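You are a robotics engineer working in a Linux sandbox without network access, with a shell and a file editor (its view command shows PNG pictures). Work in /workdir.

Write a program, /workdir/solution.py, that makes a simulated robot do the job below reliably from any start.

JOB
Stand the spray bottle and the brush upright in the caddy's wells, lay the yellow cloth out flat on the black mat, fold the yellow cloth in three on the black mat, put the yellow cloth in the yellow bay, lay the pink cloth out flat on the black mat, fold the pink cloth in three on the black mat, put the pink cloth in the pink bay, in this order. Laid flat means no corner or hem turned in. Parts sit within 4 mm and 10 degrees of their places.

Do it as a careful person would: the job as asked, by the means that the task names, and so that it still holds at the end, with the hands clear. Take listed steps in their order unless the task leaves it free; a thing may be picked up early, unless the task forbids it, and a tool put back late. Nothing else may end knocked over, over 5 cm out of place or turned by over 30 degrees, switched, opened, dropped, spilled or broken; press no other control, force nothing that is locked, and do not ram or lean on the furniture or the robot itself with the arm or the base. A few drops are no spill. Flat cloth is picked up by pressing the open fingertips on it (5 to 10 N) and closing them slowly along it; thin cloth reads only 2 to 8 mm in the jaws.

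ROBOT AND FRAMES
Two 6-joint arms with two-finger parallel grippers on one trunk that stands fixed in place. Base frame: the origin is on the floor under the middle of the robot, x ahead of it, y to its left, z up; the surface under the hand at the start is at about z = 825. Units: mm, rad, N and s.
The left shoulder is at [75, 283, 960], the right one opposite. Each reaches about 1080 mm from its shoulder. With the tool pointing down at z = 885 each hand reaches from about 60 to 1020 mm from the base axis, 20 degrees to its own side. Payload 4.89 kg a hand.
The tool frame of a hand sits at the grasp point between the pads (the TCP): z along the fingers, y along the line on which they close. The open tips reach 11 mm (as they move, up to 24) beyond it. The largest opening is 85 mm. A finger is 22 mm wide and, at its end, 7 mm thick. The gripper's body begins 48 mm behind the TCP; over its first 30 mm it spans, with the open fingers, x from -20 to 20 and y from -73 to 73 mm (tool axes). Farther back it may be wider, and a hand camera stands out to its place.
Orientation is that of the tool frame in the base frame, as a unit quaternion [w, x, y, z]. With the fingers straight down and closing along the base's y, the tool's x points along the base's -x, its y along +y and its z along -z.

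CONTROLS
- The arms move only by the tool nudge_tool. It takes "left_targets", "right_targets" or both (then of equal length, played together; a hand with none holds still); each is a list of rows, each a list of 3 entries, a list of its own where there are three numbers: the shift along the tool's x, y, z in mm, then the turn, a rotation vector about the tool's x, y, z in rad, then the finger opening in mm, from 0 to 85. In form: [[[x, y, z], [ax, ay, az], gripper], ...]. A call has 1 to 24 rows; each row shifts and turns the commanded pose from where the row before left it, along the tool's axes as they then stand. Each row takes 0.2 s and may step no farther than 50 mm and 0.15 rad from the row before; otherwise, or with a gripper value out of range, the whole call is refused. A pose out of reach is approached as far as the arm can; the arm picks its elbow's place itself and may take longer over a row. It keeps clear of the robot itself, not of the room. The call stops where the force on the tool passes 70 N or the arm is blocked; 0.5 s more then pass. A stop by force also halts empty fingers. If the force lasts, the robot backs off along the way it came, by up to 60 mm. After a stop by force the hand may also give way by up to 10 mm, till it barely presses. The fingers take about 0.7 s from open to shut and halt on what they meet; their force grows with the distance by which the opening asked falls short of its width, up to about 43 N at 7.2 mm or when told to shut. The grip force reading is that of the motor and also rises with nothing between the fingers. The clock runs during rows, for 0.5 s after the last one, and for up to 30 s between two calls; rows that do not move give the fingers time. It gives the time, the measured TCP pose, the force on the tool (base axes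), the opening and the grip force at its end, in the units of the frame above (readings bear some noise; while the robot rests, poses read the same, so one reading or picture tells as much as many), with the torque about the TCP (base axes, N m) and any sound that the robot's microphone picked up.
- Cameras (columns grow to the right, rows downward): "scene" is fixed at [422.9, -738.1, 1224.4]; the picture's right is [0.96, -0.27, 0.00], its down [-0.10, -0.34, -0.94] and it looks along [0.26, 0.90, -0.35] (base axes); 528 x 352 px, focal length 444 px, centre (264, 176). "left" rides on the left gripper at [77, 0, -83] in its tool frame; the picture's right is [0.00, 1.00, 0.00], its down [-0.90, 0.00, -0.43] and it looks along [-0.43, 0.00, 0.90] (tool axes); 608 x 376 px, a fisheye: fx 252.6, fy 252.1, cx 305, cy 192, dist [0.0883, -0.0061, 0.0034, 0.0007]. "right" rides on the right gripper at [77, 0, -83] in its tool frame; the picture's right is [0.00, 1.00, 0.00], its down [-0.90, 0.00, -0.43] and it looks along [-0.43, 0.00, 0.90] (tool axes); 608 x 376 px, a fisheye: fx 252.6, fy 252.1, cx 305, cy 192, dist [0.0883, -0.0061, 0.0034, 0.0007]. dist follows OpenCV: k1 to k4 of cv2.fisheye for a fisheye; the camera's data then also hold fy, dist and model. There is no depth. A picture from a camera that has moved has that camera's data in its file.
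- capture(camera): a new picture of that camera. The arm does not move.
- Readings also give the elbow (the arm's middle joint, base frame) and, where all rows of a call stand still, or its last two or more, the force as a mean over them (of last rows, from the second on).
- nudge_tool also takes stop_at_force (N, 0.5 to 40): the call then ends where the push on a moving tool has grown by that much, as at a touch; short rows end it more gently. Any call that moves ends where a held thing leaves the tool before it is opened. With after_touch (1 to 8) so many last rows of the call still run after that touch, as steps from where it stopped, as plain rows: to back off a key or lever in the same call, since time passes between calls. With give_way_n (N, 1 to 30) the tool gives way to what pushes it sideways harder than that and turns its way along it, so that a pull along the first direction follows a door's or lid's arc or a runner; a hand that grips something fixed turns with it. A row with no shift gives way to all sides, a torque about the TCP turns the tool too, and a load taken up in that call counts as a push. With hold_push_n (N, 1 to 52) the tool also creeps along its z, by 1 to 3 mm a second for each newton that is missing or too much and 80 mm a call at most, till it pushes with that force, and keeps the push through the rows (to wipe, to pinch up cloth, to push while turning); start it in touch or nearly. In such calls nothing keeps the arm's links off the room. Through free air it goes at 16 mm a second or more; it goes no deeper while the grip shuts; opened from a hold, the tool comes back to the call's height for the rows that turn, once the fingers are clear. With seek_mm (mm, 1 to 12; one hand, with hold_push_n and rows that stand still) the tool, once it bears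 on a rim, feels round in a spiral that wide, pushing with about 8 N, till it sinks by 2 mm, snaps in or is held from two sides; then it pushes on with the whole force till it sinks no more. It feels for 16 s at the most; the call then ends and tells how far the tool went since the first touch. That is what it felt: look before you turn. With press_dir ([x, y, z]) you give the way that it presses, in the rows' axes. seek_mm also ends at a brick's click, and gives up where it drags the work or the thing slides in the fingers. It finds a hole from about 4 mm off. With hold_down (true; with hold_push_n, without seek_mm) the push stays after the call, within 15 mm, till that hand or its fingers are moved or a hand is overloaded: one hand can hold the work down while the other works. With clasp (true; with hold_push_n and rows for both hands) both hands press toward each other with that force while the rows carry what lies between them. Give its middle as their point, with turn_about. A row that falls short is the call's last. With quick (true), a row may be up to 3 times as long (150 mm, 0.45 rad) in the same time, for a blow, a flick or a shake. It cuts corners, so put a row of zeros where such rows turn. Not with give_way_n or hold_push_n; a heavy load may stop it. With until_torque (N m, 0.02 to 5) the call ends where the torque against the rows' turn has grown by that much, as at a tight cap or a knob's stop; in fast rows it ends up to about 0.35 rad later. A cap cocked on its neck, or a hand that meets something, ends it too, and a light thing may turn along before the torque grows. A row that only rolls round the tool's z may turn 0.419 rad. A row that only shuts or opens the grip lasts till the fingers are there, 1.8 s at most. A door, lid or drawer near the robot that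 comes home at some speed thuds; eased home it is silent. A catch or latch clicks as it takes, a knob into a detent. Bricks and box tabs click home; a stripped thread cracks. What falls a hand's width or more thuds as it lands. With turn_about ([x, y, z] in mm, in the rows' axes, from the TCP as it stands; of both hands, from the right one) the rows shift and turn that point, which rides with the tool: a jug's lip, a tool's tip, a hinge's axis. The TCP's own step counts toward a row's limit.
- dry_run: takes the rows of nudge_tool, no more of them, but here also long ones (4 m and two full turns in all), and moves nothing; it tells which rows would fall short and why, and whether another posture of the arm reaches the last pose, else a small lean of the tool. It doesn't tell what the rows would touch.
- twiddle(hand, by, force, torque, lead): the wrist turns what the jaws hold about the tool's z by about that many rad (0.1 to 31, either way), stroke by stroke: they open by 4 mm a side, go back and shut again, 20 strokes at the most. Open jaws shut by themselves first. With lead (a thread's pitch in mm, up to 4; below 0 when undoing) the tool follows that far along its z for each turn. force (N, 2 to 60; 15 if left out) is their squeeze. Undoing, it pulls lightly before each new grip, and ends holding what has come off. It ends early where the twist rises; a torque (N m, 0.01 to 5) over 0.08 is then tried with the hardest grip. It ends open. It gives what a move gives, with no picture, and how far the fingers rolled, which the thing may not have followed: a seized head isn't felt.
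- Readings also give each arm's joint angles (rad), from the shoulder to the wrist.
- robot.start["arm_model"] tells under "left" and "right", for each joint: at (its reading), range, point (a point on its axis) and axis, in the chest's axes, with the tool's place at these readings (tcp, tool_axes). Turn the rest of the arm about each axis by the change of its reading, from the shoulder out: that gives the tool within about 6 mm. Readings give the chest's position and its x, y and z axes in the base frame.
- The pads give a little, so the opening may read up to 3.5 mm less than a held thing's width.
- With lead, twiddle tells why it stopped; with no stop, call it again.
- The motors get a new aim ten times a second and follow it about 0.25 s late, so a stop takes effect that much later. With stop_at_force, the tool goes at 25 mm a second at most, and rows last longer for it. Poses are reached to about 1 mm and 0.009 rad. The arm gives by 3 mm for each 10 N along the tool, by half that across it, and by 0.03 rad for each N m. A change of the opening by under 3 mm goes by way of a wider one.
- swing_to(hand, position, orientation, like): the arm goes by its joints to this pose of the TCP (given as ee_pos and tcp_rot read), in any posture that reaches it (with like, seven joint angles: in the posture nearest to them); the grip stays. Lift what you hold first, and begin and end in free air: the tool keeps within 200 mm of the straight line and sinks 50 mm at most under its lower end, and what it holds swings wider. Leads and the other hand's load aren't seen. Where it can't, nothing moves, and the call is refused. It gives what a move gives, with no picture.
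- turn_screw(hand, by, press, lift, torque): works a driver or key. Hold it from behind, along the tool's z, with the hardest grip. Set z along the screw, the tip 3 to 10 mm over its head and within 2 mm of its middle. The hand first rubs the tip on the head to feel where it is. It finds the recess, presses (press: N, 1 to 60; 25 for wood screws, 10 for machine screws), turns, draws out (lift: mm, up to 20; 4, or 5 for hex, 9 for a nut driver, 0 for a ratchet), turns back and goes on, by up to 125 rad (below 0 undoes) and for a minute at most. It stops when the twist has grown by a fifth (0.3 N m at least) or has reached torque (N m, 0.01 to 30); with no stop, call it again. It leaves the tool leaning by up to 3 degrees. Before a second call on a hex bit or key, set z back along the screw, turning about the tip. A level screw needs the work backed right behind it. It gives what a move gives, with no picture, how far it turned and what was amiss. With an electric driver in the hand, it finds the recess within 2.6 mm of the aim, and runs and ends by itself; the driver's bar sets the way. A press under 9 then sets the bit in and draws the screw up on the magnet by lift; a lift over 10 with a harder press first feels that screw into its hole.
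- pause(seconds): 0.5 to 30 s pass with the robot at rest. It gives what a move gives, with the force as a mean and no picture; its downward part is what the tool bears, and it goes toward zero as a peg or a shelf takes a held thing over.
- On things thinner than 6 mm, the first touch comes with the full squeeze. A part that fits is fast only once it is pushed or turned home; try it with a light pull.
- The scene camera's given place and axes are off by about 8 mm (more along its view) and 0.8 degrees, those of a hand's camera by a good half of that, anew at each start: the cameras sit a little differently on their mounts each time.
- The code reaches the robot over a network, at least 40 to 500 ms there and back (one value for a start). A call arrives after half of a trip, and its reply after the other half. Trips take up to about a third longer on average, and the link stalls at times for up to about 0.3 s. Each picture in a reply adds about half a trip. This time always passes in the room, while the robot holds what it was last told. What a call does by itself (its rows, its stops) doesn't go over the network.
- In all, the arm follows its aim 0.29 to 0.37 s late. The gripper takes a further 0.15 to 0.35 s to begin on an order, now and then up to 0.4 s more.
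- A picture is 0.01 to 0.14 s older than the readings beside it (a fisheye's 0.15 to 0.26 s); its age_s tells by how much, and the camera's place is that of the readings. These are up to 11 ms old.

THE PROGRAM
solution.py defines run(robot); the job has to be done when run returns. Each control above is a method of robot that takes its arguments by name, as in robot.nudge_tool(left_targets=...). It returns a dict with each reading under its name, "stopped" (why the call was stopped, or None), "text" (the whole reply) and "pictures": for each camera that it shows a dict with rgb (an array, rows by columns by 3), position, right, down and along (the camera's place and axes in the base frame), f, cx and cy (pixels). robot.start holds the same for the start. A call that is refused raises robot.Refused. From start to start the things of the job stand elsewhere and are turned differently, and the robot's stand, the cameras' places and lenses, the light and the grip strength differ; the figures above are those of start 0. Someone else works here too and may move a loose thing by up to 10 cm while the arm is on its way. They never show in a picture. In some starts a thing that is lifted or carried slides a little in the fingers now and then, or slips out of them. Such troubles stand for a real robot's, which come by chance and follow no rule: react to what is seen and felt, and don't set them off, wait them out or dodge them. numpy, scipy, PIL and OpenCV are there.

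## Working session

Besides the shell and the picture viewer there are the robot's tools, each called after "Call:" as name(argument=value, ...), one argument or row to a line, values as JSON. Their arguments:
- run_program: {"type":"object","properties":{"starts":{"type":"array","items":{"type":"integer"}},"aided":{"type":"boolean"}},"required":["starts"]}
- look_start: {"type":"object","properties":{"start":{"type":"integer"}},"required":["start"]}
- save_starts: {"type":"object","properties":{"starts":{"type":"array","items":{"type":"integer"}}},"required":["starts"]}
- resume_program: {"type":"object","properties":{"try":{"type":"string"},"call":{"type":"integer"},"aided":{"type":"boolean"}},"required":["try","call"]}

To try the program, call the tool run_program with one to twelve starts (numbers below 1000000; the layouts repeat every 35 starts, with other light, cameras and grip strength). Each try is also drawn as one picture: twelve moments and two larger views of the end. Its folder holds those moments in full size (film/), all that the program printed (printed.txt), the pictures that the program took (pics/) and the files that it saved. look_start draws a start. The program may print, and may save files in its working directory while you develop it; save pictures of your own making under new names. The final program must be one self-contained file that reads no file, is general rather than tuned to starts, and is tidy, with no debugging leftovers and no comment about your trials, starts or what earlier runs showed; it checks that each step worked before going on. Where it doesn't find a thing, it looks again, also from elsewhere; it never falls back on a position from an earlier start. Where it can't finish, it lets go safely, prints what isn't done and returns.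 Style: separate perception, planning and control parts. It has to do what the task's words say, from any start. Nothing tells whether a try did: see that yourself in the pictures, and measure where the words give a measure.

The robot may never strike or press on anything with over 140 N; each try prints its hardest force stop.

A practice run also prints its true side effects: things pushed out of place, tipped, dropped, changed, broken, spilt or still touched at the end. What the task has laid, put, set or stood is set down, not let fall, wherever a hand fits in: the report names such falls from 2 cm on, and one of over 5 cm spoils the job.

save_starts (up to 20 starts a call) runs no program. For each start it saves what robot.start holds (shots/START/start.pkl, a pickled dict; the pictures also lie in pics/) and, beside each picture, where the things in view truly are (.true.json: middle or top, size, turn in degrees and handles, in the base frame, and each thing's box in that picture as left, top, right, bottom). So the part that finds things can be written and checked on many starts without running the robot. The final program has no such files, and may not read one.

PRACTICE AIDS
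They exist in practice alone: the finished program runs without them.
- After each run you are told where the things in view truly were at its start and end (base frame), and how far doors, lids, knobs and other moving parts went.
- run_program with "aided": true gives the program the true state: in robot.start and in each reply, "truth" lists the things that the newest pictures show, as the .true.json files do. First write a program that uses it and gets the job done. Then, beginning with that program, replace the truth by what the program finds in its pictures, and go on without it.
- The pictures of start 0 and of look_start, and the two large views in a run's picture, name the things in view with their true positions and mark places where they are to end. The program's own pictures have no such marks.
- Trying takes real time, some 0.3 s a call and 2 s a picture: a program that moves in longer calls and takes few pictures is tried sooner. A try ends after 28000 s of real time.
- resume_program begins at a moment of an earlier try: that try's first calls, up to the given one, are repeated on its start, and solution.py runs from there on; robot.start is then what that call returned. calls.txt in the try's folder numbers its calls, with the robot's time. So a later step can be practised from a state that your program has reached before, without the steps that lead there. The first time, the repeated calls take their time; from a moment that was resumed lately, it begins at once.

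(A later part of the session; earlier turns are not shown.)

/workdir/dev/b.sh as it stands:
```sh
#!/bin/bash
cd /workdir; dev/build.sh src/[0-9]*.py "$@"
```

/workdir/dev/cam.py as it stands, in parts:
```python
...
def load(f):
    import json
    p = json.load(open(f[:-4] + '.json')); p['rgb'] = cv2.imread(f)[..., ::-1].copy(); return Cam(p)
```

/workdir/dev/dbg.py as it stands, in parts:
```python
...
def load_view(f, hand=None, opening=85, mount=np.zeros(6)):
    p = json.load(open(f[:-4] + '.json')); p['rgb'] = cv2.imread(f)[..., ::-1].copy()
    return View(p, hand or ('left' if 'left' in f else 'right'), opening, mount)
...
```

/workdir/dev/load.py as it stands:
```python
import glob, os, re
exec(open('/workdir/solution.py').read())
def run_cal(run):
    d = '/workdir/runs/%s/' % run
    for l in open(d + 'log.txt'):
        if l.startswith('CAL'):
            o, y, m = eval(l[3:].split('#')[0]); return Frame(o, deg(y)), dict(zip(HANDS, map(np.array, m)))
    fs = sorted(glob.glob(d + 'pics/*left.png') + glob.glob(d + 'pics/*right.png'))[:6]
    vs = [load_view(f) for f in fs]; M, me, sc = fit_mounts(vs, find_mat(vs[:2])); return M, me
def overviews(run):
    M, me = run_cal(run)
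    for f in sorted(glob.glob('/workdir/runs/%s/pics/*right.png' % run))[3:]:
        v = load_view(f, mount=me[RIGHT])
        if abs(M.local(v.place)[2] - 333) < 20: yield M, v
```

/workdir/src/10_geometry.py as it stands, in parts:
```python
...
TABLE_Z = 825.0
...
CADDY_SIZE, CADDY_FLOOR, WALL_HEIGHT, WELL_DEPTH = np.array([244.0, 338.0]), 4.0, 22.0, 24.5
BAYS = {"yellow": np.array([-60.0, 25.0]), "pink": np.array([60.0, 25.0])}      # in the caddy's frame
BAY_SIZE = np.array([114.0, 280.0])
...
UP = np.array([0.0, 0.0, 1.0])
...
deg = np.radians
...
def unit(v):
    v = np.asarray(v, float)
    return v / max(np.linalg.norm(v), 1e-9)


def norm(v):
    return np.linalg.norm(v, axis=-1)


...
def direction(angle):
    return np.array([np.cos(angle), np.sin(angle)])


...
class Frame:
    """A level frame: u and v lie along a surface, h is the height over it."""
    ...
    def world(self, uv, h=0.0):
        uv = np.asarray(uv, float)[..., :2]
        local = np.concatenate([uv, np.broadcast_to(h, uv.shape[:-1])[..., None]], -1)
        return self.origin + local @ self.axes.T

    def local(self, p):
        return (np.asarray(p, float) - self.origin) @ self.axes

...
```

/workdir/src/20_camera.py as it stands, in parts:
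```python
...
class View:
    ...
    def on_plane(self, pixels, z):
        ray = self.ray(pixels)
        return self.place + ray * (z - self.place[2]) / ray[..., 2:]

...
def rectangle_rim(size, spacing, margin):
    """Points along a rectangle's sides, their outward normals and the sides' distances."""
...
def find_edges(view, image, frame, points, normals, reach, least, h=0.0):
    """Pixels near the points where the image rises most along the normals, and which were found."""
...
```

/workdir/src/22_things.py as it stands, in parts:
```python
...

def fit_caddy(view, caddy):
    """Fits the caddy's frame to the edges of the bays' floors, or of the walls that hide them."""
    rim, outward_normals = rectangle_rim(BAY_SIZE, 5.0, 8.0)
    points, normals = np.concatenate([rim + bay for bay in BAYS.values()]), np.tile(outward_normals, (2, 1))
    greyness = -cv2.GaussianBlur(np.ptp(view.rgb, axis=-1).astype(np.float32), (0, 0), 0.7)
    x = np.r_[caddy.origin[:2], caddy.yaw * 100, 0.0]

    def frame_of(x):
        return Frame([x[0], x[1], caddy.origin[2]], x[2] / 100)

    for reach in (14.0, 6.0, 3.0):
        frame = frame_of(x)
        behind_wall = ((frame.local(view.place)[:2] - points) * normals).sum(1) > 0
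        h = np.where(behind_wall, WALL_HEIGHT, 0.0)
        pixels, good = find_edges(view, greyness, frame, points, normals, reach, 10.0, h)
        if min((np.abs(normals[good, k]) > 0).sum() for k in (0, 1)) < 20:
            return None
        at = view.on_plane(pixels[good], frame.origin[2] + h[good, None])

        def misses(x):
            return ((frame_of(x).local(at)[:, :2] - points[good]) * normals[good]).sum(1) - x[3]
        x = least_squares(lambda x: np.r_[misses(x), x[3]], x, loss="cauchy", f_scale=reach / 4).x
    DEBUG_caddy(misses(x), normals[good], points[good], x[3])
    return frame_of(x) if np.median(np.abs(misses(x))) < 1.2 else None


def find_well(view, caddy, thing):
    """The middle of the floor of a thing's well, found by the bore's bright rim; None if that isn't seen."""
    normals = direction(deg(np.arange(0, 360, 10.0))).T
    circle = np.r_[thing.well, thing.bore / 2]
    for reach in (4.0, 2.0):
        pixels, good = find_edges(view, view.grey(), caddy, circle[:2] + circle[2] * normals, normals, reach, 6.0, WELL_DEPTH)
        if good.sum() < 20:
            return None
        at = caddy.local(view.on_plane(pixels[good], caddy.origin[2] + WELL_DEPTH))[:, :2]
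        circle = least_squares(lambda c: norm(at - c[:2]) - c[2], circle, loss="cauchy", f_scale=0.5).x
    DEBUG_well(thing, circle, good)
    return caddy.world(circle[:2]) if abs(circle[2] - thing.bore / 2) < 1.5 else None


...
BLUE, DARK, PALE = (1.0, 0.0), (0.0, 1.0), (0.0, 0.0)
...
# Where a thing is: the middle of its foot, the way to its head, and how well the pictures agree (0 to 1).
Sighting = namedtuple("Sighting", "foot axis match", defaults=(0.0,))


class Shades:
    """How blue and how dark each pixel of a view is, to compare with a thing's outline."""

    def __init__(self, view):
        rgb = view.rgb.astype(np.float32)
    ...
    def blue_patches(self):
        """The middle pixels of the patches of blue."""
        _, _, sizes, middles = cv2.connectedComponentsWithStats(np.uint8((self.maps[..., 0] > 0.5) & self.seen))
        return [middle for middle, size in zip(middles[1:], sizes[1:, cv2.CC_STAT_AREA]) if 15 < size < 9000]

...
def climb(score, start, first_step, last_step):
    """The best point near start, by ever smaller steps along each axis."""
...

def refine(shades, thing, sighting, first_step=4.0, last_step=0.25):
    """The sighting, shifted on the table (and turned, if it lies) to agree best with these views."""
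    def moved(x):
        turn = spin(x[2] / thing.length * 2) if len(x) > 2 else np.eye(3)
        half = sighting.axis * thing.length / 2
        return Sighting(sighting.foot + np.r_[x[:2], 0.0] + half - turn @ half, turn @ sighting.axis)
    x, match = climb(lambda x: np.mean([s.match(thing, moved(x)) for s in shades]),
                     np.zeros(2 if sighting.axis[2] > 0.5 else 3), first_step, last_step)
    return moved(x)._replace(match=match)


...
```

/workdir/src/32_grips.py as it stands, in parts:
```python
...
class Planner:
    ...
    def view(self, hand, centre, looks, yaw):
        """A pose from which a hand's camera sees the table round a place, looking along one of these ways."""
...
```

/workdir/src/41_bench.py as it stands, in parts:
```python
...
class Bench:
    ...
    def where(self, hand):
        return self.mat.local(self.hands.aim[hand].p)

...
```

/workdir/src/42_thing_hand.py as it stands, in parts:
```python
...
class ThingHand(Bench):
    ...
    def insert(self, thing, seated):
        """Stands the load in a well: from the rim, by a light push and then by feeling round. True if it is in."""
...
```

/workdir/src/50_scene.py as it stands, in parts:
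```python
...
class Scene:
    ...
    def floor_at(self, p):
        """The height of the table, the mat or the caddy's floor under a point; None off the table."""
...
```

View /tmp/a.png

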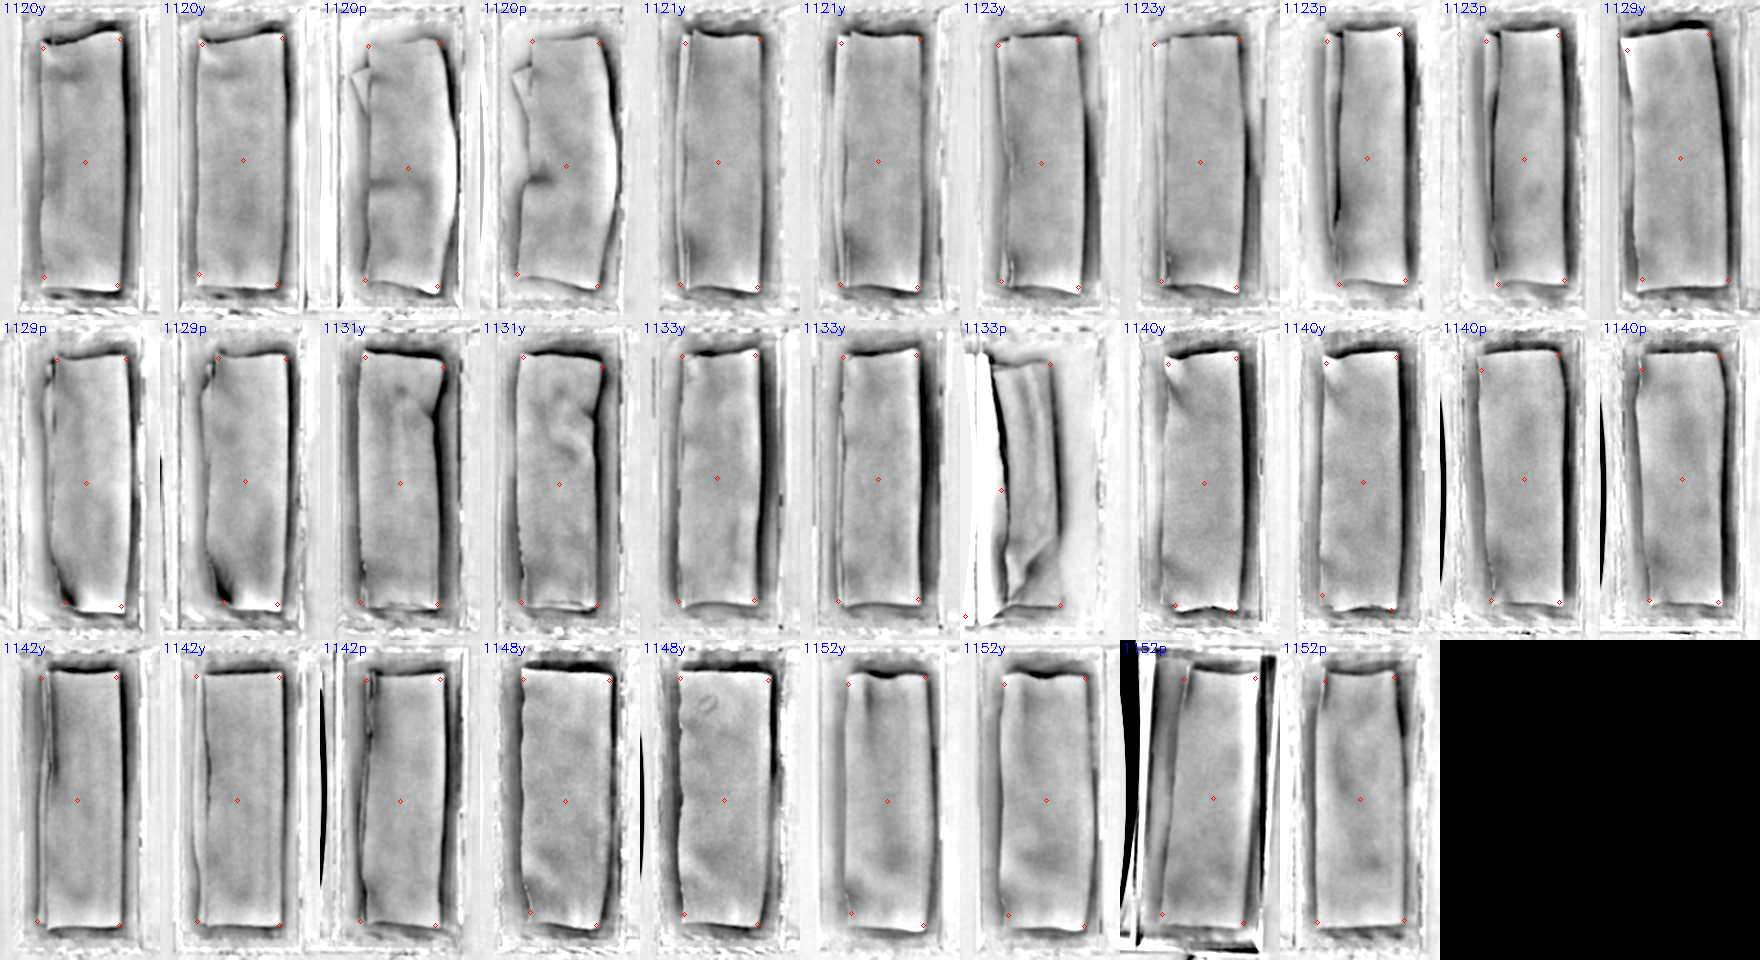

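```bash
cd /workdir && grep -B2 -A1 'INBAY' runs/019_start1152/log.txt | tail -16 | cut -c1-230; ls runs/019_start1148/film; python3 - <<'E'
import cv2,glob,numpy as np
ims=[]
for s in (1140,1148,1152,1129):
    f=sorted(glob.glob(f'/workdir/runs/019_start{s}/film/*'))
    print(f[-3:]); im=cv2.imread(f'/workdir/runs/019_start{s}/film.png'); print(im.shape)
E
```

```text
DONE yellow t 500.4 wall 1424
--
CADDY [ 774.7 -153.3  829. ] -44.88
   stripfit None 0.18 False
INBAY None TRUE [-380.3  -45.8    2. ] top 15 -413,-172,-1 -337,-168,1 -350,80,-1 -427,74,-1
STRIP
--
CADDY [ 768.6 -152.4  829. ] -41.23
   stripfit [  1.52   0.99  99.34 253.65  -5.53] 0.73 0.5763888888888888
INBAY (array([1.5, 1. ]), array([ 99., 254.]), np.float64(-3.2)) TRUE [13.3  1.2  6. ] top 32 -38,-114,27 43,-123,2 55,122,14 -16,121,9
NUDGE Strip(centre=array([13.33,  1.18]), size=None, angle=np.float64(-0.05531271046212439))
--
CADDY [ 775.2 -153.3  829. ] -44.94
   stripfit [ -0.82  -0.59  85.75 251.16   0.89] 1.0 0.8888888888888888
INBAY (array([-0.8, -0.6]), array([ 86., 251.]), np.float64(0.5)) TRUE [0.5 0.5 6. ] top 31 -43,-122,21 44,-120,6 34,123,1 -35,119,31
DONE pink t 787.5 wall 2554
00_0s.png
01_27s.png
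02_52s.png
03_83s.png
04_110s.png
05_147s.png
06_182s.png
07_230s.png
08_286s.png
09_355s.png
10_448s.png
11_552s.png
['/workdir/runs/019_start1140/film/09_397s.png', '/workdir/runs/019_start1140/film/10_497s.png', '/workdir/runs/019_start1140/film/11_608s.png']
(1000, 1280, 3)
['/workdir/runs/019_start1148/film/09_355s.png', '/workdir/runs/019_start1148/film/10_448s.png', '/workdir/runs/019_start1148/film/11_552s.png']
(1000, 1280, 3)
['/workdir/runs/019_start1152/film/09_539s.png', '/workdir/runs/019_start1152/film/10_742s.png', '/workdir/runs/019_start1152/film/11_788s.png']
(1000, 1280, 3)
['/workdir/runs/019_start1129/film/09_551s.png', '/workdir/runs/019_start1129/film/10_717s.png', '/workdir/runs/019_start1129/film/11_773s.png']
(1000, 1280, 3)
```

View /workdir/runs/019_start1140/film.png

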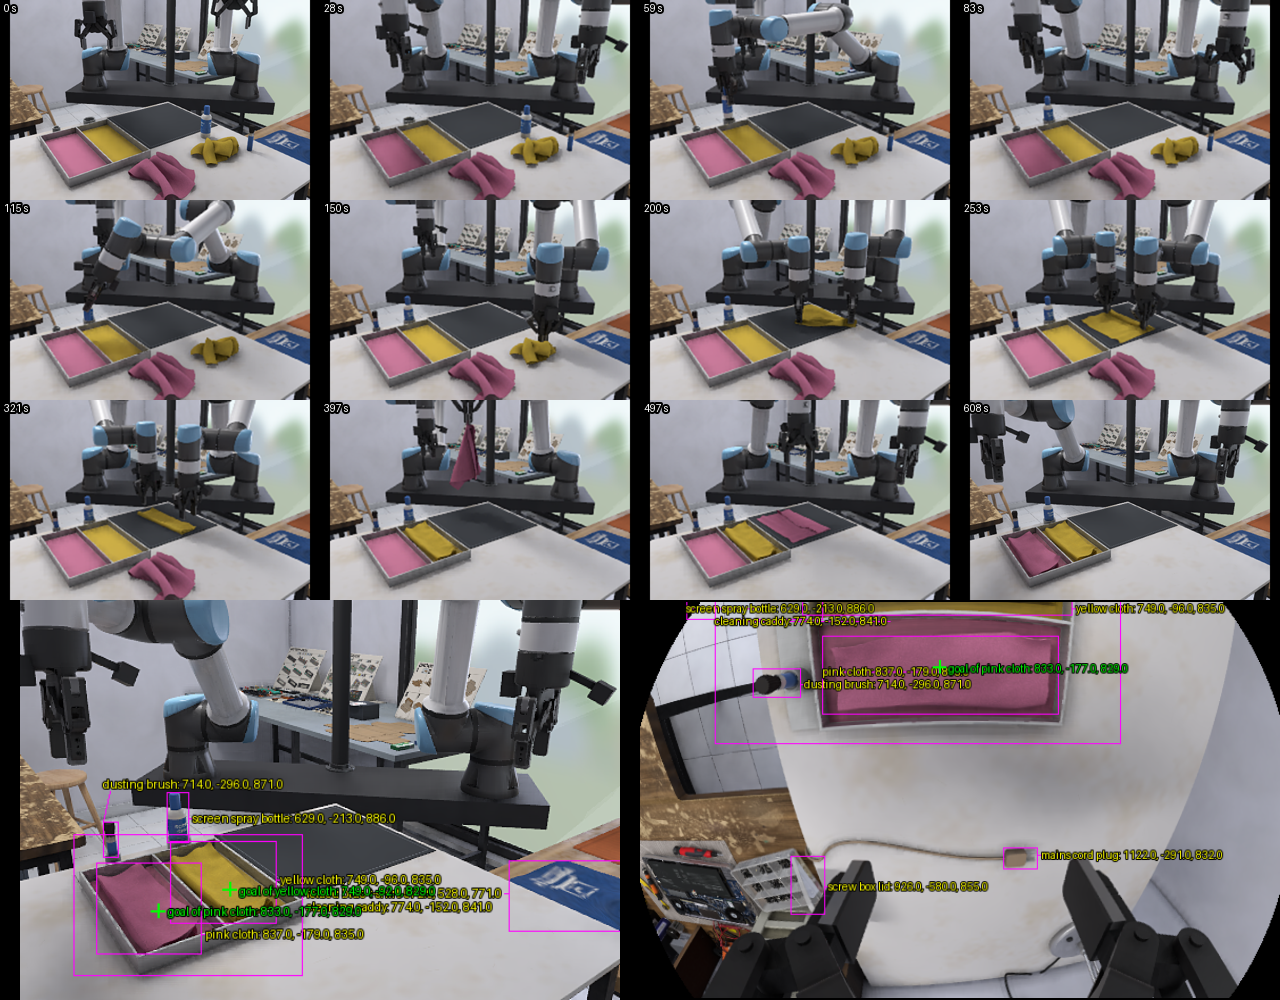

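```bash
cd /workdir && grep -A14 'STRIP' runs/019_start1152/log.txt | tail -16 | cut -c1-260
```

```text
--
STRIP
 shut t 755.8 l w6.4 r w5.9 wall 2371
 pinched t 757.6 l w4.1 r w2.7 wall 2385
 over t 762.4 l w4.1 r w2.7 wall 2427
 bedded t 767.8 l w4.1 r w2.7 wall 2470
   caddyfit grow -0.79 {'p-10': (-0.0, 20), 'p0-1': (0.3, 14), 'p01': (-0.1, 15), 'p10': (0.1, 33), 'y10': (0.7, 10)}
CADDY [ 768.6 -152.4  829. ] -41.23
   stripfit [  1.52   0.99  99.34 253.65  -5.53] 0.73 0.5763888888888888
INBAY (array([1.5, 1. ]), array([ 99., 254.]), np.float64(-3.2)) TRUE [13.3  1.2  6. ] top 32 -38,-114,27 43,-123,2 55,122,14 -16,121,9
NUDGE Strip(centre=array([13.33,  1.18]), size=None, angle=np.float64(-0.05531271046212439))
   caddyfit grow -0.69 {'p-10': (0.1, 52), 'p0-1': (-0.7, 13), 'p01': (-0.3, 20), 'p10': (-0.3, 53), 'y0-1': (-1.0, 3), 'y01': (-0.2, 3), 'y10': (0.6, 53)}
CADDY [ 775.2 -153.3  829. ] -44.94
   stripfit [ -0.82  -0.59  85.75 251.16   0.89] 1.0 0.8888888888888888
INBAY (array([-0.8, -0.6]), array([ 86., 251.]), np.float64(0.5)) TRUE [0.5 0.5 6. ] top 31 -43,-122,21 44,-120,6 34,123,1 -35,119,31
DONE pink t 787.5 wall 2554
```

```bash
cd /workdir && python3 - <<'E'
import cv2,glob,numpy as np,re
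ims=[]
for d in sorted(glob.glob('/workdir/runs/019_start*'))+sorted(glob.glob('/workdir/runs/018_start*')):
    for f in sorted(glob.glob(d+'/s*_r_carry.jpg'),key=lambda f:int(re.findall(r's(\d+)_r',f)[0])):
        im=cv2.resize(cv2.imread(f),None,fx=0.66,fy=0.66); cv2.putText(im,d[-4:]+' '+f.split('/')[-1][1:3],(2,12),0,0.45,(0,0,255),1); ims.append(im)
ims=ims[:32]
while len(ims)%8: ims.append(0*ims[0])
cv2.imwrite('/tmp/a.png',np.vstack([np.hstack(ims[k:k+8]) for k in range(0,len(ims),8)]))
E
grep -h -A2 '^STRIP' runs/019*/log.txt | grep -v '^--\|STRIP' | awk '{printf "%s %s %s %s", $1,$5,$7, (NR%2?"":"|")}'
```

```text
shut w3.7 w6.5 pinched w3.2 w3.3 |shut w12.0 w12.9 pinched w12.0 w12.4 |shut w4.0 w5.2 pinched w3.7 w5.2 |shut w9.4 w6.2 pinched w9.4 w4.4 |shut w5.4 w3.7 pinched w4.3 w3.2 |shut w5.9 w2.6 pinched w3.6 w2.4 |shut w7.6 w5.6 pinched w5.9 w3.1 |shut w3.1 w3.4 pinched w2.7 w3.0 |shut w3.6 w5.8 pinched w2.3 w2.0 |shut w3.6 w2.5 pinched w3.6 w2.1 |shut w4.1 w4.8 pinched w4.1 w1.9 |shut w7.4 w12.9 pinched w7.4 w12.3 |shut w11.6 w11.6 pinched w11.3 w11.6 |shut w4.0 w4.7 pinched w3.8 w3.6 |shut w6.2 w4.2 pinched w3.8 w4.2 |shut w6.8 w11.2 pinched w6.8 w11.2 |shut w7.3 w6.5 pinched w3.1 w4.1 |shut w4.7 w3.6 pinched w2.6 w3.6 |shut w7.3 w6.9 pinched w6.8 w6.2 |shut w6.4 w5.9 pinched w4.1 w2.7 |
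```

View /tmp/a.png

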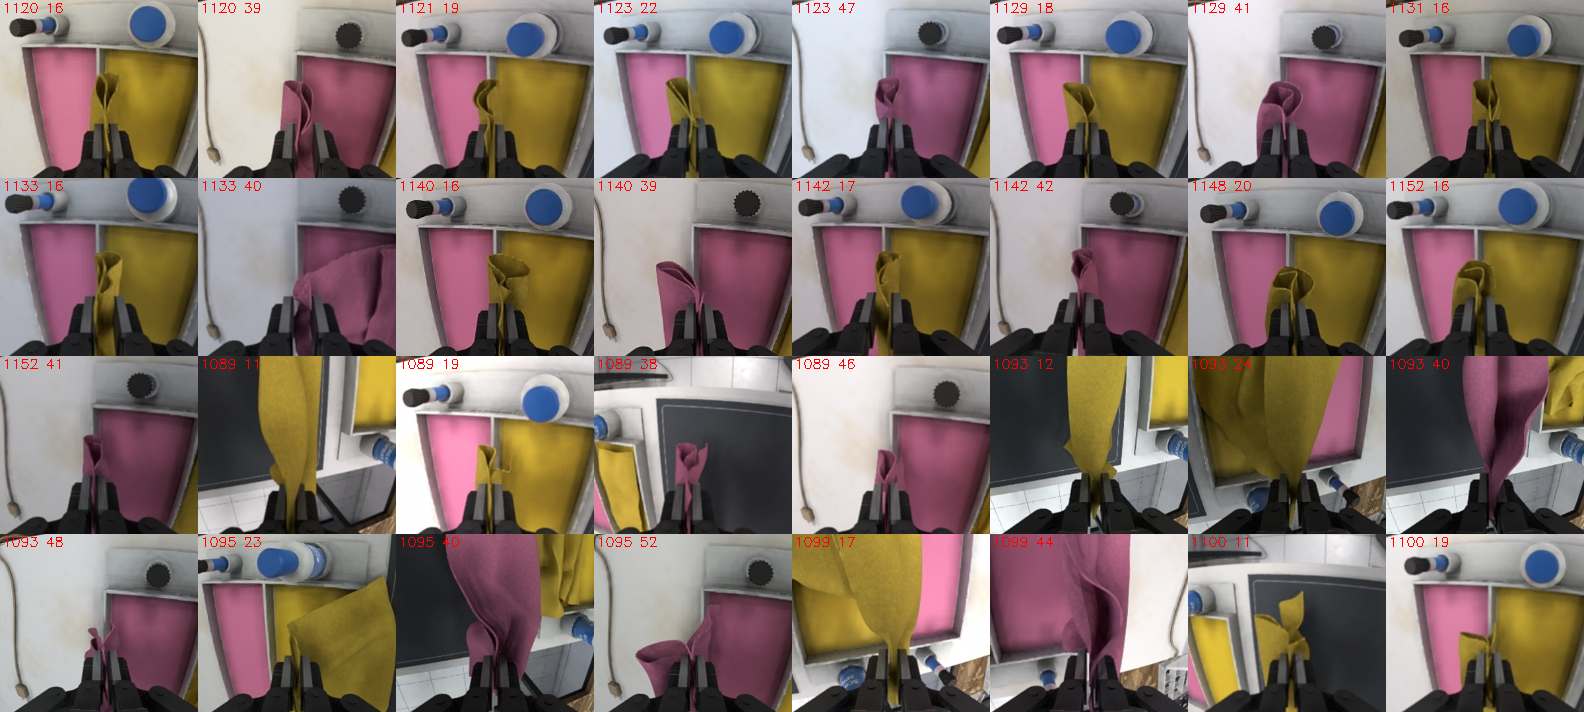

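```bash
cd /workdir && grep -H '^FOLDED\|^AGAIN' runs/019*/log.txt | sed 's/runs.019_start//; s/log.txt:FOLDED//; s/TRUE.*top/top/' | cut -c1-130; cat dev/after.py
```

```text
1120/ [25.9 -4.4] [170. 247.] -3.5 3.3 False top 14 -66,-123,2 102,-132,4 120,113,1 -47,125,1
1120/ [-14.2  -2.6] [ 81. 251.] -5.0 6.8 True top 22 -67,-120,2 11,-129,1 32,118,13 -52,118,8
1120/ [33.5  8.9] [169. 248.] -1.1 11.4 False top 16 -42,-112,1 112,-115,1 120,130,3 -49,135,2
1120/ [-6.6  8.5] [ 85. 252.] -0.6 4.5 True top 17 -50,-112,7 26,-116,16 31,132,1 -47,134,2
1121/ [34.6 -2.4] [167. 248.] -3.5 3.8 False top 14 -55,-124,1 111,-132,1 123,115,1 -36,125,9
1121/ [-3.4  1.1] [ 81. 252.] -4.2 3.8 True top 16 -53,-122,1 24,-128,1 41,119,1 -34,123,6
1123/ [28.7 -2.5] [168. 248.] -0.2 4.0 False top 14 -54,-126,5 112,-127,1 113,117,4 -52,121,2
1123/ [-12.2  -0.1] [ 80. 252.] 0.7 3.8 True top 18 -52,-126,3 25,-127,1 23,122,2 -52,120,2
1123/ [36.6 -4. ] [155. 248.] -2.7 2.9 False top 18 -44,-124,1 108,-132,1 119,115,1 -31,124,3
1123/ [11.2 -3. ] [ 87. 253.] -2.5 6.3 True top 18 -36,-124,1 41,-128,1 55,119,15 -27,122,2
1129/ [ 40.9 -12.5] [167. 248.] 3.0 3.2 False top 15 -31,-140,7 130,-133,1 116,116,1 -47,107,6
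1129/ [  0.2 -14.7] [ 81. 253.] 4.2 4.5 True top 17 -28,-140,14 47,-136,1 28,112,1 -48,106,3
1129/ [44.   4.7] [157. 247.] -1.4 8.4 False top 16 -37,-115,10 123,-120,1 124,126,4 -19,129,2
1129/ [-1.6  6.9] [ 91. 252.] 1.6 9.5 True top 23 -39,-118,1 43,-117,15 41,129,4 -40,120,18
1131/ [31.9 15.6] [164. 248.] -2.7 11.4 False top 18 -52,-106,12 109,-109,1 118,133,1 -31,141,3
1131/ [-8.2 22.6] [ 80. 255.] -3.8 5.4 True top 22 -57,-102,1 18,-109,2 36,138,14 -36,145,12
1131/ [33.9 -5.6] [169. 249.] -0.4 4.6 False top 15 -50,-131,1 116,-128,2 119,111,4 -46,117,3
1131/ [-13.3  -1.7] [ 87. 250.] 2.7 5.8 True top 22 -40,-130,1 33,-124,13 26,118,5 -60,114,1
1131/log.txt:AGAIN [-4.1 -2.3] [ 88. 252.] 2.9 7.7 True top 24 -42,-118,15 39,-123,17 27,122,8 -48,117,2
1131/log.txt:AGAIN [5.7 4. ] [ 82. 254.] 2.2 9.8 True top 31 -23,-125,1 46,-121,15 29,126,7 -34,114,25
1131/log.txt:AGAIN [8.6 4.8] [ 86. 249.] 5.8 8.2 True top 26 -17,-118,26 54,-114,10 32,128,8 -39,114,15
1133/ [39.1  5.4] [166. 248.] -4.7 3.6 False top 12 -53,-112,9 107,-122,3 133,118,1 -34,134,5
1133/ [2.  9.1] [ 84. 251.] -5.0 6.0 True top 16 -51,-110,5 27,-116,16 47,130,1 -30,135,2
1133/ [39.6  6.7] [168. 248.] -2.0 4.7 False top 17 -47,-115,1 114,-115,10 128,122,1 -38,133,2
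1133/ [-3.  10.1] [ 83. 250.] -1.2 7.5 True top 20 -46,-113,10 32,-113,2 39,131,1 -48,132,9
1140/ [33.7 16.9] [168. 246.] 5.9 4.5 False top 14 -37,-115,1 129,-92,1 107,144,1 -60,131,1
1140/ [-10.9  13.4] [ 82. 251.] 7.4 5.0 True top 17 -36,-115,1 41,-106,1 15,138,2 -67,128,5
1140/ [43.2  4.3] [167. 248.] 3.5 3.5 False top 15 -31,-126,1 133,-114,4 121,130,1 -46,122,1
1140/ [7.6 1.4] [ 80. 249.] 3.4 5.7 True top 18 -26,-125,1 51,-121,2 36,126,4 -39,121,1
1142/ [35. -6.] [168. 248.] 0.9 2.3 False top 14 -47,-131,2 120,-129,1 115,116,1 -50,116,5
1142/ [-2.7 -7.7] [ 82. 252.] 0.8 4.0 True top 17 -44,-131,1 33,-132,1 28,116,1 -47,116,4
1142/ [45.4  1.4] [166. 249.] 2.3 4.8 False top 15 -27,-126,15 131,-122,1 119,127,1 -38,121,14
1142/ [10.3  0.5] [ 91. 252.] 1.8 4.8 True top 18 -29,-126,7 50,-123,14 46,124,7 -40,121,8
1148/ [37.   3.5] [168. 249.] 4.3 5.8 False top 11 -36,-126,2 128,-109,1 111,134,4 -53,122,1
1148/ [-1.5  2.8] [ 82. 253.] 4.5 3.2 True top 17 -33,-123,1 44,-117,1 26,128,1 -53,120,9
1152/ [25.  -9.5] [168. 250.] -3.6 5.3 False top 12 -66,-128,1 102,-139,1 115,106,4 -49,120,1
1152/ [-13.1  -7.4] [ 82. 252.] -3.1 4.9 True top 17 -60,-128,1 15,-134,3 29,113,2 -48,118,2
1152/ [23.7  6.6] [169. 248.] 2.5 2.7 False top 15 -53,-121,1 113,-111,6 102,133,1 -66,126,5
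1152/ [-17.3   4.8] [ 81. 253.] 3.1 4.4 True top 17 -50,-120,1 27,-116,3 12,132,1 -65,125,1
import sys,re,cv2,numpy as np
# after.py run tag size cols starts... : top views taken just before each log line with the tag, centred on the cloth
run,tag,sz,cols=sys.argv[1],sys.argv[2],int(sys.argv[3]),int(sys.argv[4]); ims=[]
import os; W=float(os.environ.get('W',200))
for s in sys.argv[5:]:
    k=0
    for l in open(f'runs/{run}_start{s}/log.txt'):
        if l.startswith('view'): k=int(l.split()[1])
        if re.match(tag,l):
            im=cv2.imread(f'runs/{run}_start{s}/top_{k:02d}.jpg'); n=im.shape[0]
            m=(im[...,0]>200)&(im[...,1]>200)&(im[...,2]<130); ys,xs=np.nonzero(m); c=((xs.min()+xs.max())/2,(ys.min()+ys.max())/2) if len(xs) else (n/2,n/2)
            im=cv2.getRectSubPix(im,(int(2*W),580),c); im=cv2.resize(im,None,fx=sz/im.shape[0],fy=sz/im.shape[0],interpolation=cv2.INTER_AREA)
            t=re.search(r'top (\d+)',l); cv2.putText(im,f'{s}:{k}{l[0]} h{t and t[1]}',(2,11),0,0.4,(255,255,255),1); ims.append(im)
while len(ims)%cols: ims.append(0*ims[0])
cv2.imwrite('/tmp/a.png',np.vstack([np.hstack(ims[k:k+cols]) for k in range(0,len(ims),cols)]))
```

```bash
cd /workdir && cp -r src old/src6 && cat dev/ed.py && python3 - <<'E'
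import sys; sys.path.insert(0,'dev')
from ed import *
f='src/22_things.py'
s=open(f).read()
i=s.index('def refine(shades')
s=s[:i]+'''def agreement(shades, thing, sighting, hidden_up_to=0.0):
    return np.mean([s.match(thing, sighting, hidden_up_to) for s in shades])


def refine(shades, thing, sighting, first_step=4.0, last_step=0.25, free=None):
    """The sighting that agrees best with these views: shifted on the table if it stands, else moved freely."""
    half = thing.length / 2
    across = np.linalg.svd(sighting.axis[None])[2][1:] if not stands(sighting) or free else None

    def moved(x):
        if across is None:
            return Sighting(sighting.foot + np.r_[x, 0.0], UP)
        axis = unit(half * sighting.axis + x[3:] @ across)
        return Sighting(sighting.foot + x[:3] + half * (sighting.axis - axis), axis)
    x, match = climb(lambda x: agreement(shades, thing, moved(x)), np.zeros(2 if across is None else 5), first_step, last_step)
    return moved(x)._replace(match=match)


def guesses_for(shades, thing, floor_at):
    """Ways in which a thing might stand or lie at each blue patch of a view, the likeliest first."""
    guesses = []
    for pixel in shades.blue_patches():
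        for low, high, _, shade in thing.parts:
            for axis in [UP] + [np.r_[direction(a), 0.0] for a in deg(np.arange(0, 360, 20.0))] if shade == BLUE else []:
                rise = (low + high) / 2 if axis[2] else thing.width / 2
                floor = floor_at(shades.view.on_plane(pixel, TABLE_Z + rise))
                if floor is not None:
                    guess = Sighting(shades.view.on_plane(pixel, floor + rise) - (low + high) / 2 * axis, axis)
                    guesses.append(guess._replace(match=shades.match(thing, guess)))
    return sorted(guesses, key=lambda guess: -guess.match)


def find_thing(shades, thing, floor_at):
    """The best sighting of a thing in two views, or None; floor_at(p) is the table's height, None off it."""
    standing, lying = [], []
    for one in shades:
        guesses = guesses_for(one, thing, floor_at)
        standing += [g for g in guesses if stands(g)][:3]
        for guess in [g for g in guesses if not stands(g)][:3]:
            toward_eye = one.view.place - guess.foot - guess.axis * thing.length / 2
            lying += [guess._replace(foot=guess.foot + rise * toward_eye / toward_eye[2]) for rise in (0, 12, 24, 40)]

    def best(guesses, count):
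        return sorted(guesses, key=lambda guess: -agreement(shades, thing, guess))[:count]
    found = [refine(shades, thing, guess, last_step=1.0) for guess in best(standing, 3)]
    found += [refine(shades, thing, guess, last_step=1.0, free=True) for guess in best(lying, 2) + best(found, 1)]
    found = [s for s in found if s.foot[2] > TABLE_Z - 8 and (stands(s) or s.axis[2] < np.cos(MOST_LEAN))]
    return max(found, key=lambda sighting: sighting.match + 0.08 * stands(sighting), default=None)


def in_well(shades, thing, caddy):
    """Whether the views show a thing upright in its well."""
    foot = caddy.world(thing.well)
    tilt, match = climb(lambda x: agreement(shades, thing, Sighting(foot, unit(np.r_[x, 100.0])), WELL_DEPTH + 8),
                        (0.0, 0.0), 4.0, 0.5)
    log('   inwell', thing.name, tilt, round(match, 2))
    return match > 0.35 and np.arctan(norm(tilt) / 100) < MOST_LEAN
'''
s=s.replace('''Sighting = namedtuple("Sighting", "foot axis match", defaults=(0.0,))
''','''Sighting = namedtuple("Sighting", "foot axis match", defaults=(0.0,))
MOST_LEAN = deg(7)


def stands(sighting):
    return np.array_equal(sighting.axis, UP)
''')
a=s.index('def fit_caddy'); b=s.index('def find_well')
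s=s[:a]+'''def fit_caddy(view, caddy):
    """Fits the caddy's frame to the edges of the bays' floors, or of the walls that hide them; None if few agree."""
    rim, outward_normals = rectangle_rim(BAY_SIZE, 5.0, 8.0)
    points, normals = np.concatenate([rim + bay for bay in BAYS.values()]), np.tile(outward_normals, (2, 1))
    greyness = -cv2.GaussianBlur(np.ptp(view.rgb, axis=-1).astype(np.float32), (0, 0), 0.7)

    def frame_of(x):
        return Frame([x[0], x[1], caddy.origin[2]], x[2] / 100)

    def fit(reaches):
        x = np.r_[caddy.origin[:2], caddy.yaw * 100, 0.0]
        for reach in reaches:
            frame = frame_of(x)
            behind_wall = ((frame.local(view.place)[:2] - points) * normals).sum(1) > 0
            h = np.where(behind_wall, WALL_HEIGHT, 0.0)
            pixels, good = find_edges(view, greyness, frame, points, normals, reach, 10.0, h)
            if min((np.abs(normals[good, k]) > 0).sum() for k in (0, 1)) < 12:
                return 0, None
            at = view.on_plane(pixels[good], frame.origin[2] + h[good, None])

            def misses(x):
                return ((frame_of(x).local(at)[:, :2] - points[good]) * normals[good]).sum(1) - x[3]
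            x = least_squares(lambda x: np.r_[misses(x), x[3]], x, loss="cauchy", f_scale=reach / 4).x
        return (np.abs(misses(x)) < 1.2).sum(), frame_of(x)
    agreeing, frame = max(map(fit, ((4.0, 3.0), (14.0, 6.0, 3.0))), key=lambda result: result[0])
    log('   caddyfit', agreeing)
    return frame if agreeing > 90 else None


'''+s[b:]
open(f,'w').write(s)
E
dev/b.sh dev/{dbg,e14}.py; cat > dev/t4.py <<'E'
exec(open('/workdir/dev/load.py').read())
import pickle,sys
os.chdir('/tmp')
D = pickle.load(open('/workdir/dev/bay_019.pkl','rb')); last={}
log=lambda *a: print(*a,end=' ')
for r,c,f,me,o,y,t in D:
    v = load_view(f, mount=me); known=last.get(r) or Frame(o,y)
    k=fit_caddy(v,known); print(r[-4:],c[0], k and ((k.origin-o).round(1), round(np.degrees(k.yaw-y),2)), end=' | ')
    if k: last[r]=k
E
python3 dev/t4.py
```

```text
def sub(f, *pairs):
    s=open(f).read()
    for a,b in zip(pairs[::2],pairs[1::2]):
        assert a in s, (f,a)
        s=s.replace(a,b)
    open(f,'w').write(s)
def cut(f,a,b,new):
    s=open(f).read(); i=s.index(a); j=s.index(b,i) if b else len(s); open(f,'w').write(s[:i]+new+s[j:])
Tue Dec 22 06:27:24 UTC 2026
   caddyfit 291 1120 y (array([ 0., -0.,  0.]), np.float64(-0.0)) |    caddyfit 288 1120 y (array([-0.,  0.,  0.]), np.float64(-0.0)) |    caddyfit 281 1120 y (array([-0., -0.,  0.]), np.float64(0.0)) |    caddyfit 151 1120 p (array([-0.,  0.,  0.]), np.float64(-0.0)) |    caddyfit 151 1120 p (array([-0., -0.,  0.]), np.float64(0.0)) |    caddyfit 145 1120 p (array([0., 0., 0.]), np.float64(-0.0)) |    caddyfit 291 1121 y (array([-0., -0.,  0.]), np.float64(0.0)) |    caddyfit 291 1121 y (array([-0., -0.,  0.]), np.float64(0.01)) |    caddyfit 290 1121 y (array([ 0., -0.,  0.]), np.float64(0.01)) |    caddyfit 290 1123 y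 (array([-0., -0.,  0.]), np.float64(-0.0)) |    caddyfit 278 1123 y (array([-0., -0.,  0.]), np.float64(-0.0)) |    caddyfit 289 1123 y (array([0., 0., 0.]), np.float64(0.0)) |    caddyfit 205 1123 p (array([-0., -0.,  0.]), np.float64(-0.0)) |    caddyfit 206 1123 p (array([-0., -0.,  0.]), np.float64(0.01)) |    caddyfit 204 1123 p (array([-0.,  0.,  0.]), np.float64(0.0)) |    caddyfit 290 1129 y (array([ 0., -0.,  0.]), np.float64(-0.0)) |    caddyfit 276 1129 y (array([-0., -0.,  0.]), np.float64(0.0)) |    caddyfit 205 1129 p (array([0., 0., 0.]), np.float64(0.01)) |    caddyfit 153 1129 p (array([-0.1, -0.3,  0. ]), np.float64(-0.03)) |    caddyfit 193 1129 p (array([-0., -0.,  0.]), np.float64(0.0)) |    caddyfit 288 1131 y (array([-0. ,  0.1,  0. ]), np.float64(-0.0)) |    caddyfit 291 1131 y (array([-0.,  0.,  0.]), np.float64(-0.0)) |    caddyfit 286 1131 y (array([0., 0., 0.]), np.float64(0.0)) |    caddyfit 148 1131 p (array([0., 0., 0.]), np.float64(-0.0)) |    caddyfit 285 1133 y (array([-0.,  0.,  0.]), np.float64(-0.0)) |    caddyfit 278 1133 y (array([0., 0., 0.]), np.float64(0.0)) |    caddyfit 272 1133 y (array([ 0., -0.,  0.]), np.float64(0.0)) |    caddyfit 135 1133 p (array([-0., -0.,  0.]), np.float64(-0.0)) |    caddyfit 91 1133 p (array([-0.,  0.,  0.]), np.float64(-0.01)) |    caddyfit 239 1140 y (array([-0., -0.,  0.]), np.float64(0.0)) |    caddyfit 238 1140 y (array([0., 0., 0.]), np.float64(0.01)) |    caddyfit 236 1140 y (array([ 0., -0.,  0.]), np.float64(0.01)) |    caddyfit 153 1140 p (array([-0., -0.,  0.]), np.float64(0.0)) |    caddyfit 150 1140 p (array([0., 0., 0.]), np.float64(0.0)) |    caddyfit 148 1140 p (array([ 0. , -0.1,  0. ]), np.float64(0.0)) |    caddyfit 270 1142 y (array([-0., -0.,  0.]), np.float64(-0.0)) |    caddyfit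 244 1142 y (array([0., 0., 0.]), np.float64(0.0)) |    caddyfit 245 1142 y (array([ 0., -0.,  0.]), np.float64(-0.0)) |    caddyfit 205 1142 p (array([ 0., -0.,  0.]), np.float64(0.01)) |    caddyfit 145 1142 p (array([0.5, 0.1, 0. ]), np.float64(-0.35)) |    caddyfit 289 1148 y (array([-0.,  0.,  0.]), np.float64(0.0)) |    caddyfit 237 1148 y (array([-0.,  0.,  0.]), np.float64(0.01)) |    caddyfit 257 1148 y (array([-0., -0.,  0.]), np.float64(0.01)) |    caddyfit 289 1152 y (array([ 0., -0.,  0.]), np.float64(-0.0)) |    caddyfit 281 1152 y (array([0., 0., 0.]), np.float64(-0.01)) |    caddyfit 263 1152 y (array([ 0., -0.,  0.]), np.float64(0.0)) |    caddyfit 163 1152 p (array([-0.,  0.,  0.]), np.float64(-0.0)) |    caddyfit 140 1152 p (array([ 5.8, -1.1,  0. ]), np.float64(-3.6)) |    caddyfit 193 1152 p (array([-0., -0.,  0.]), np.float64(-0.0)) | 
```

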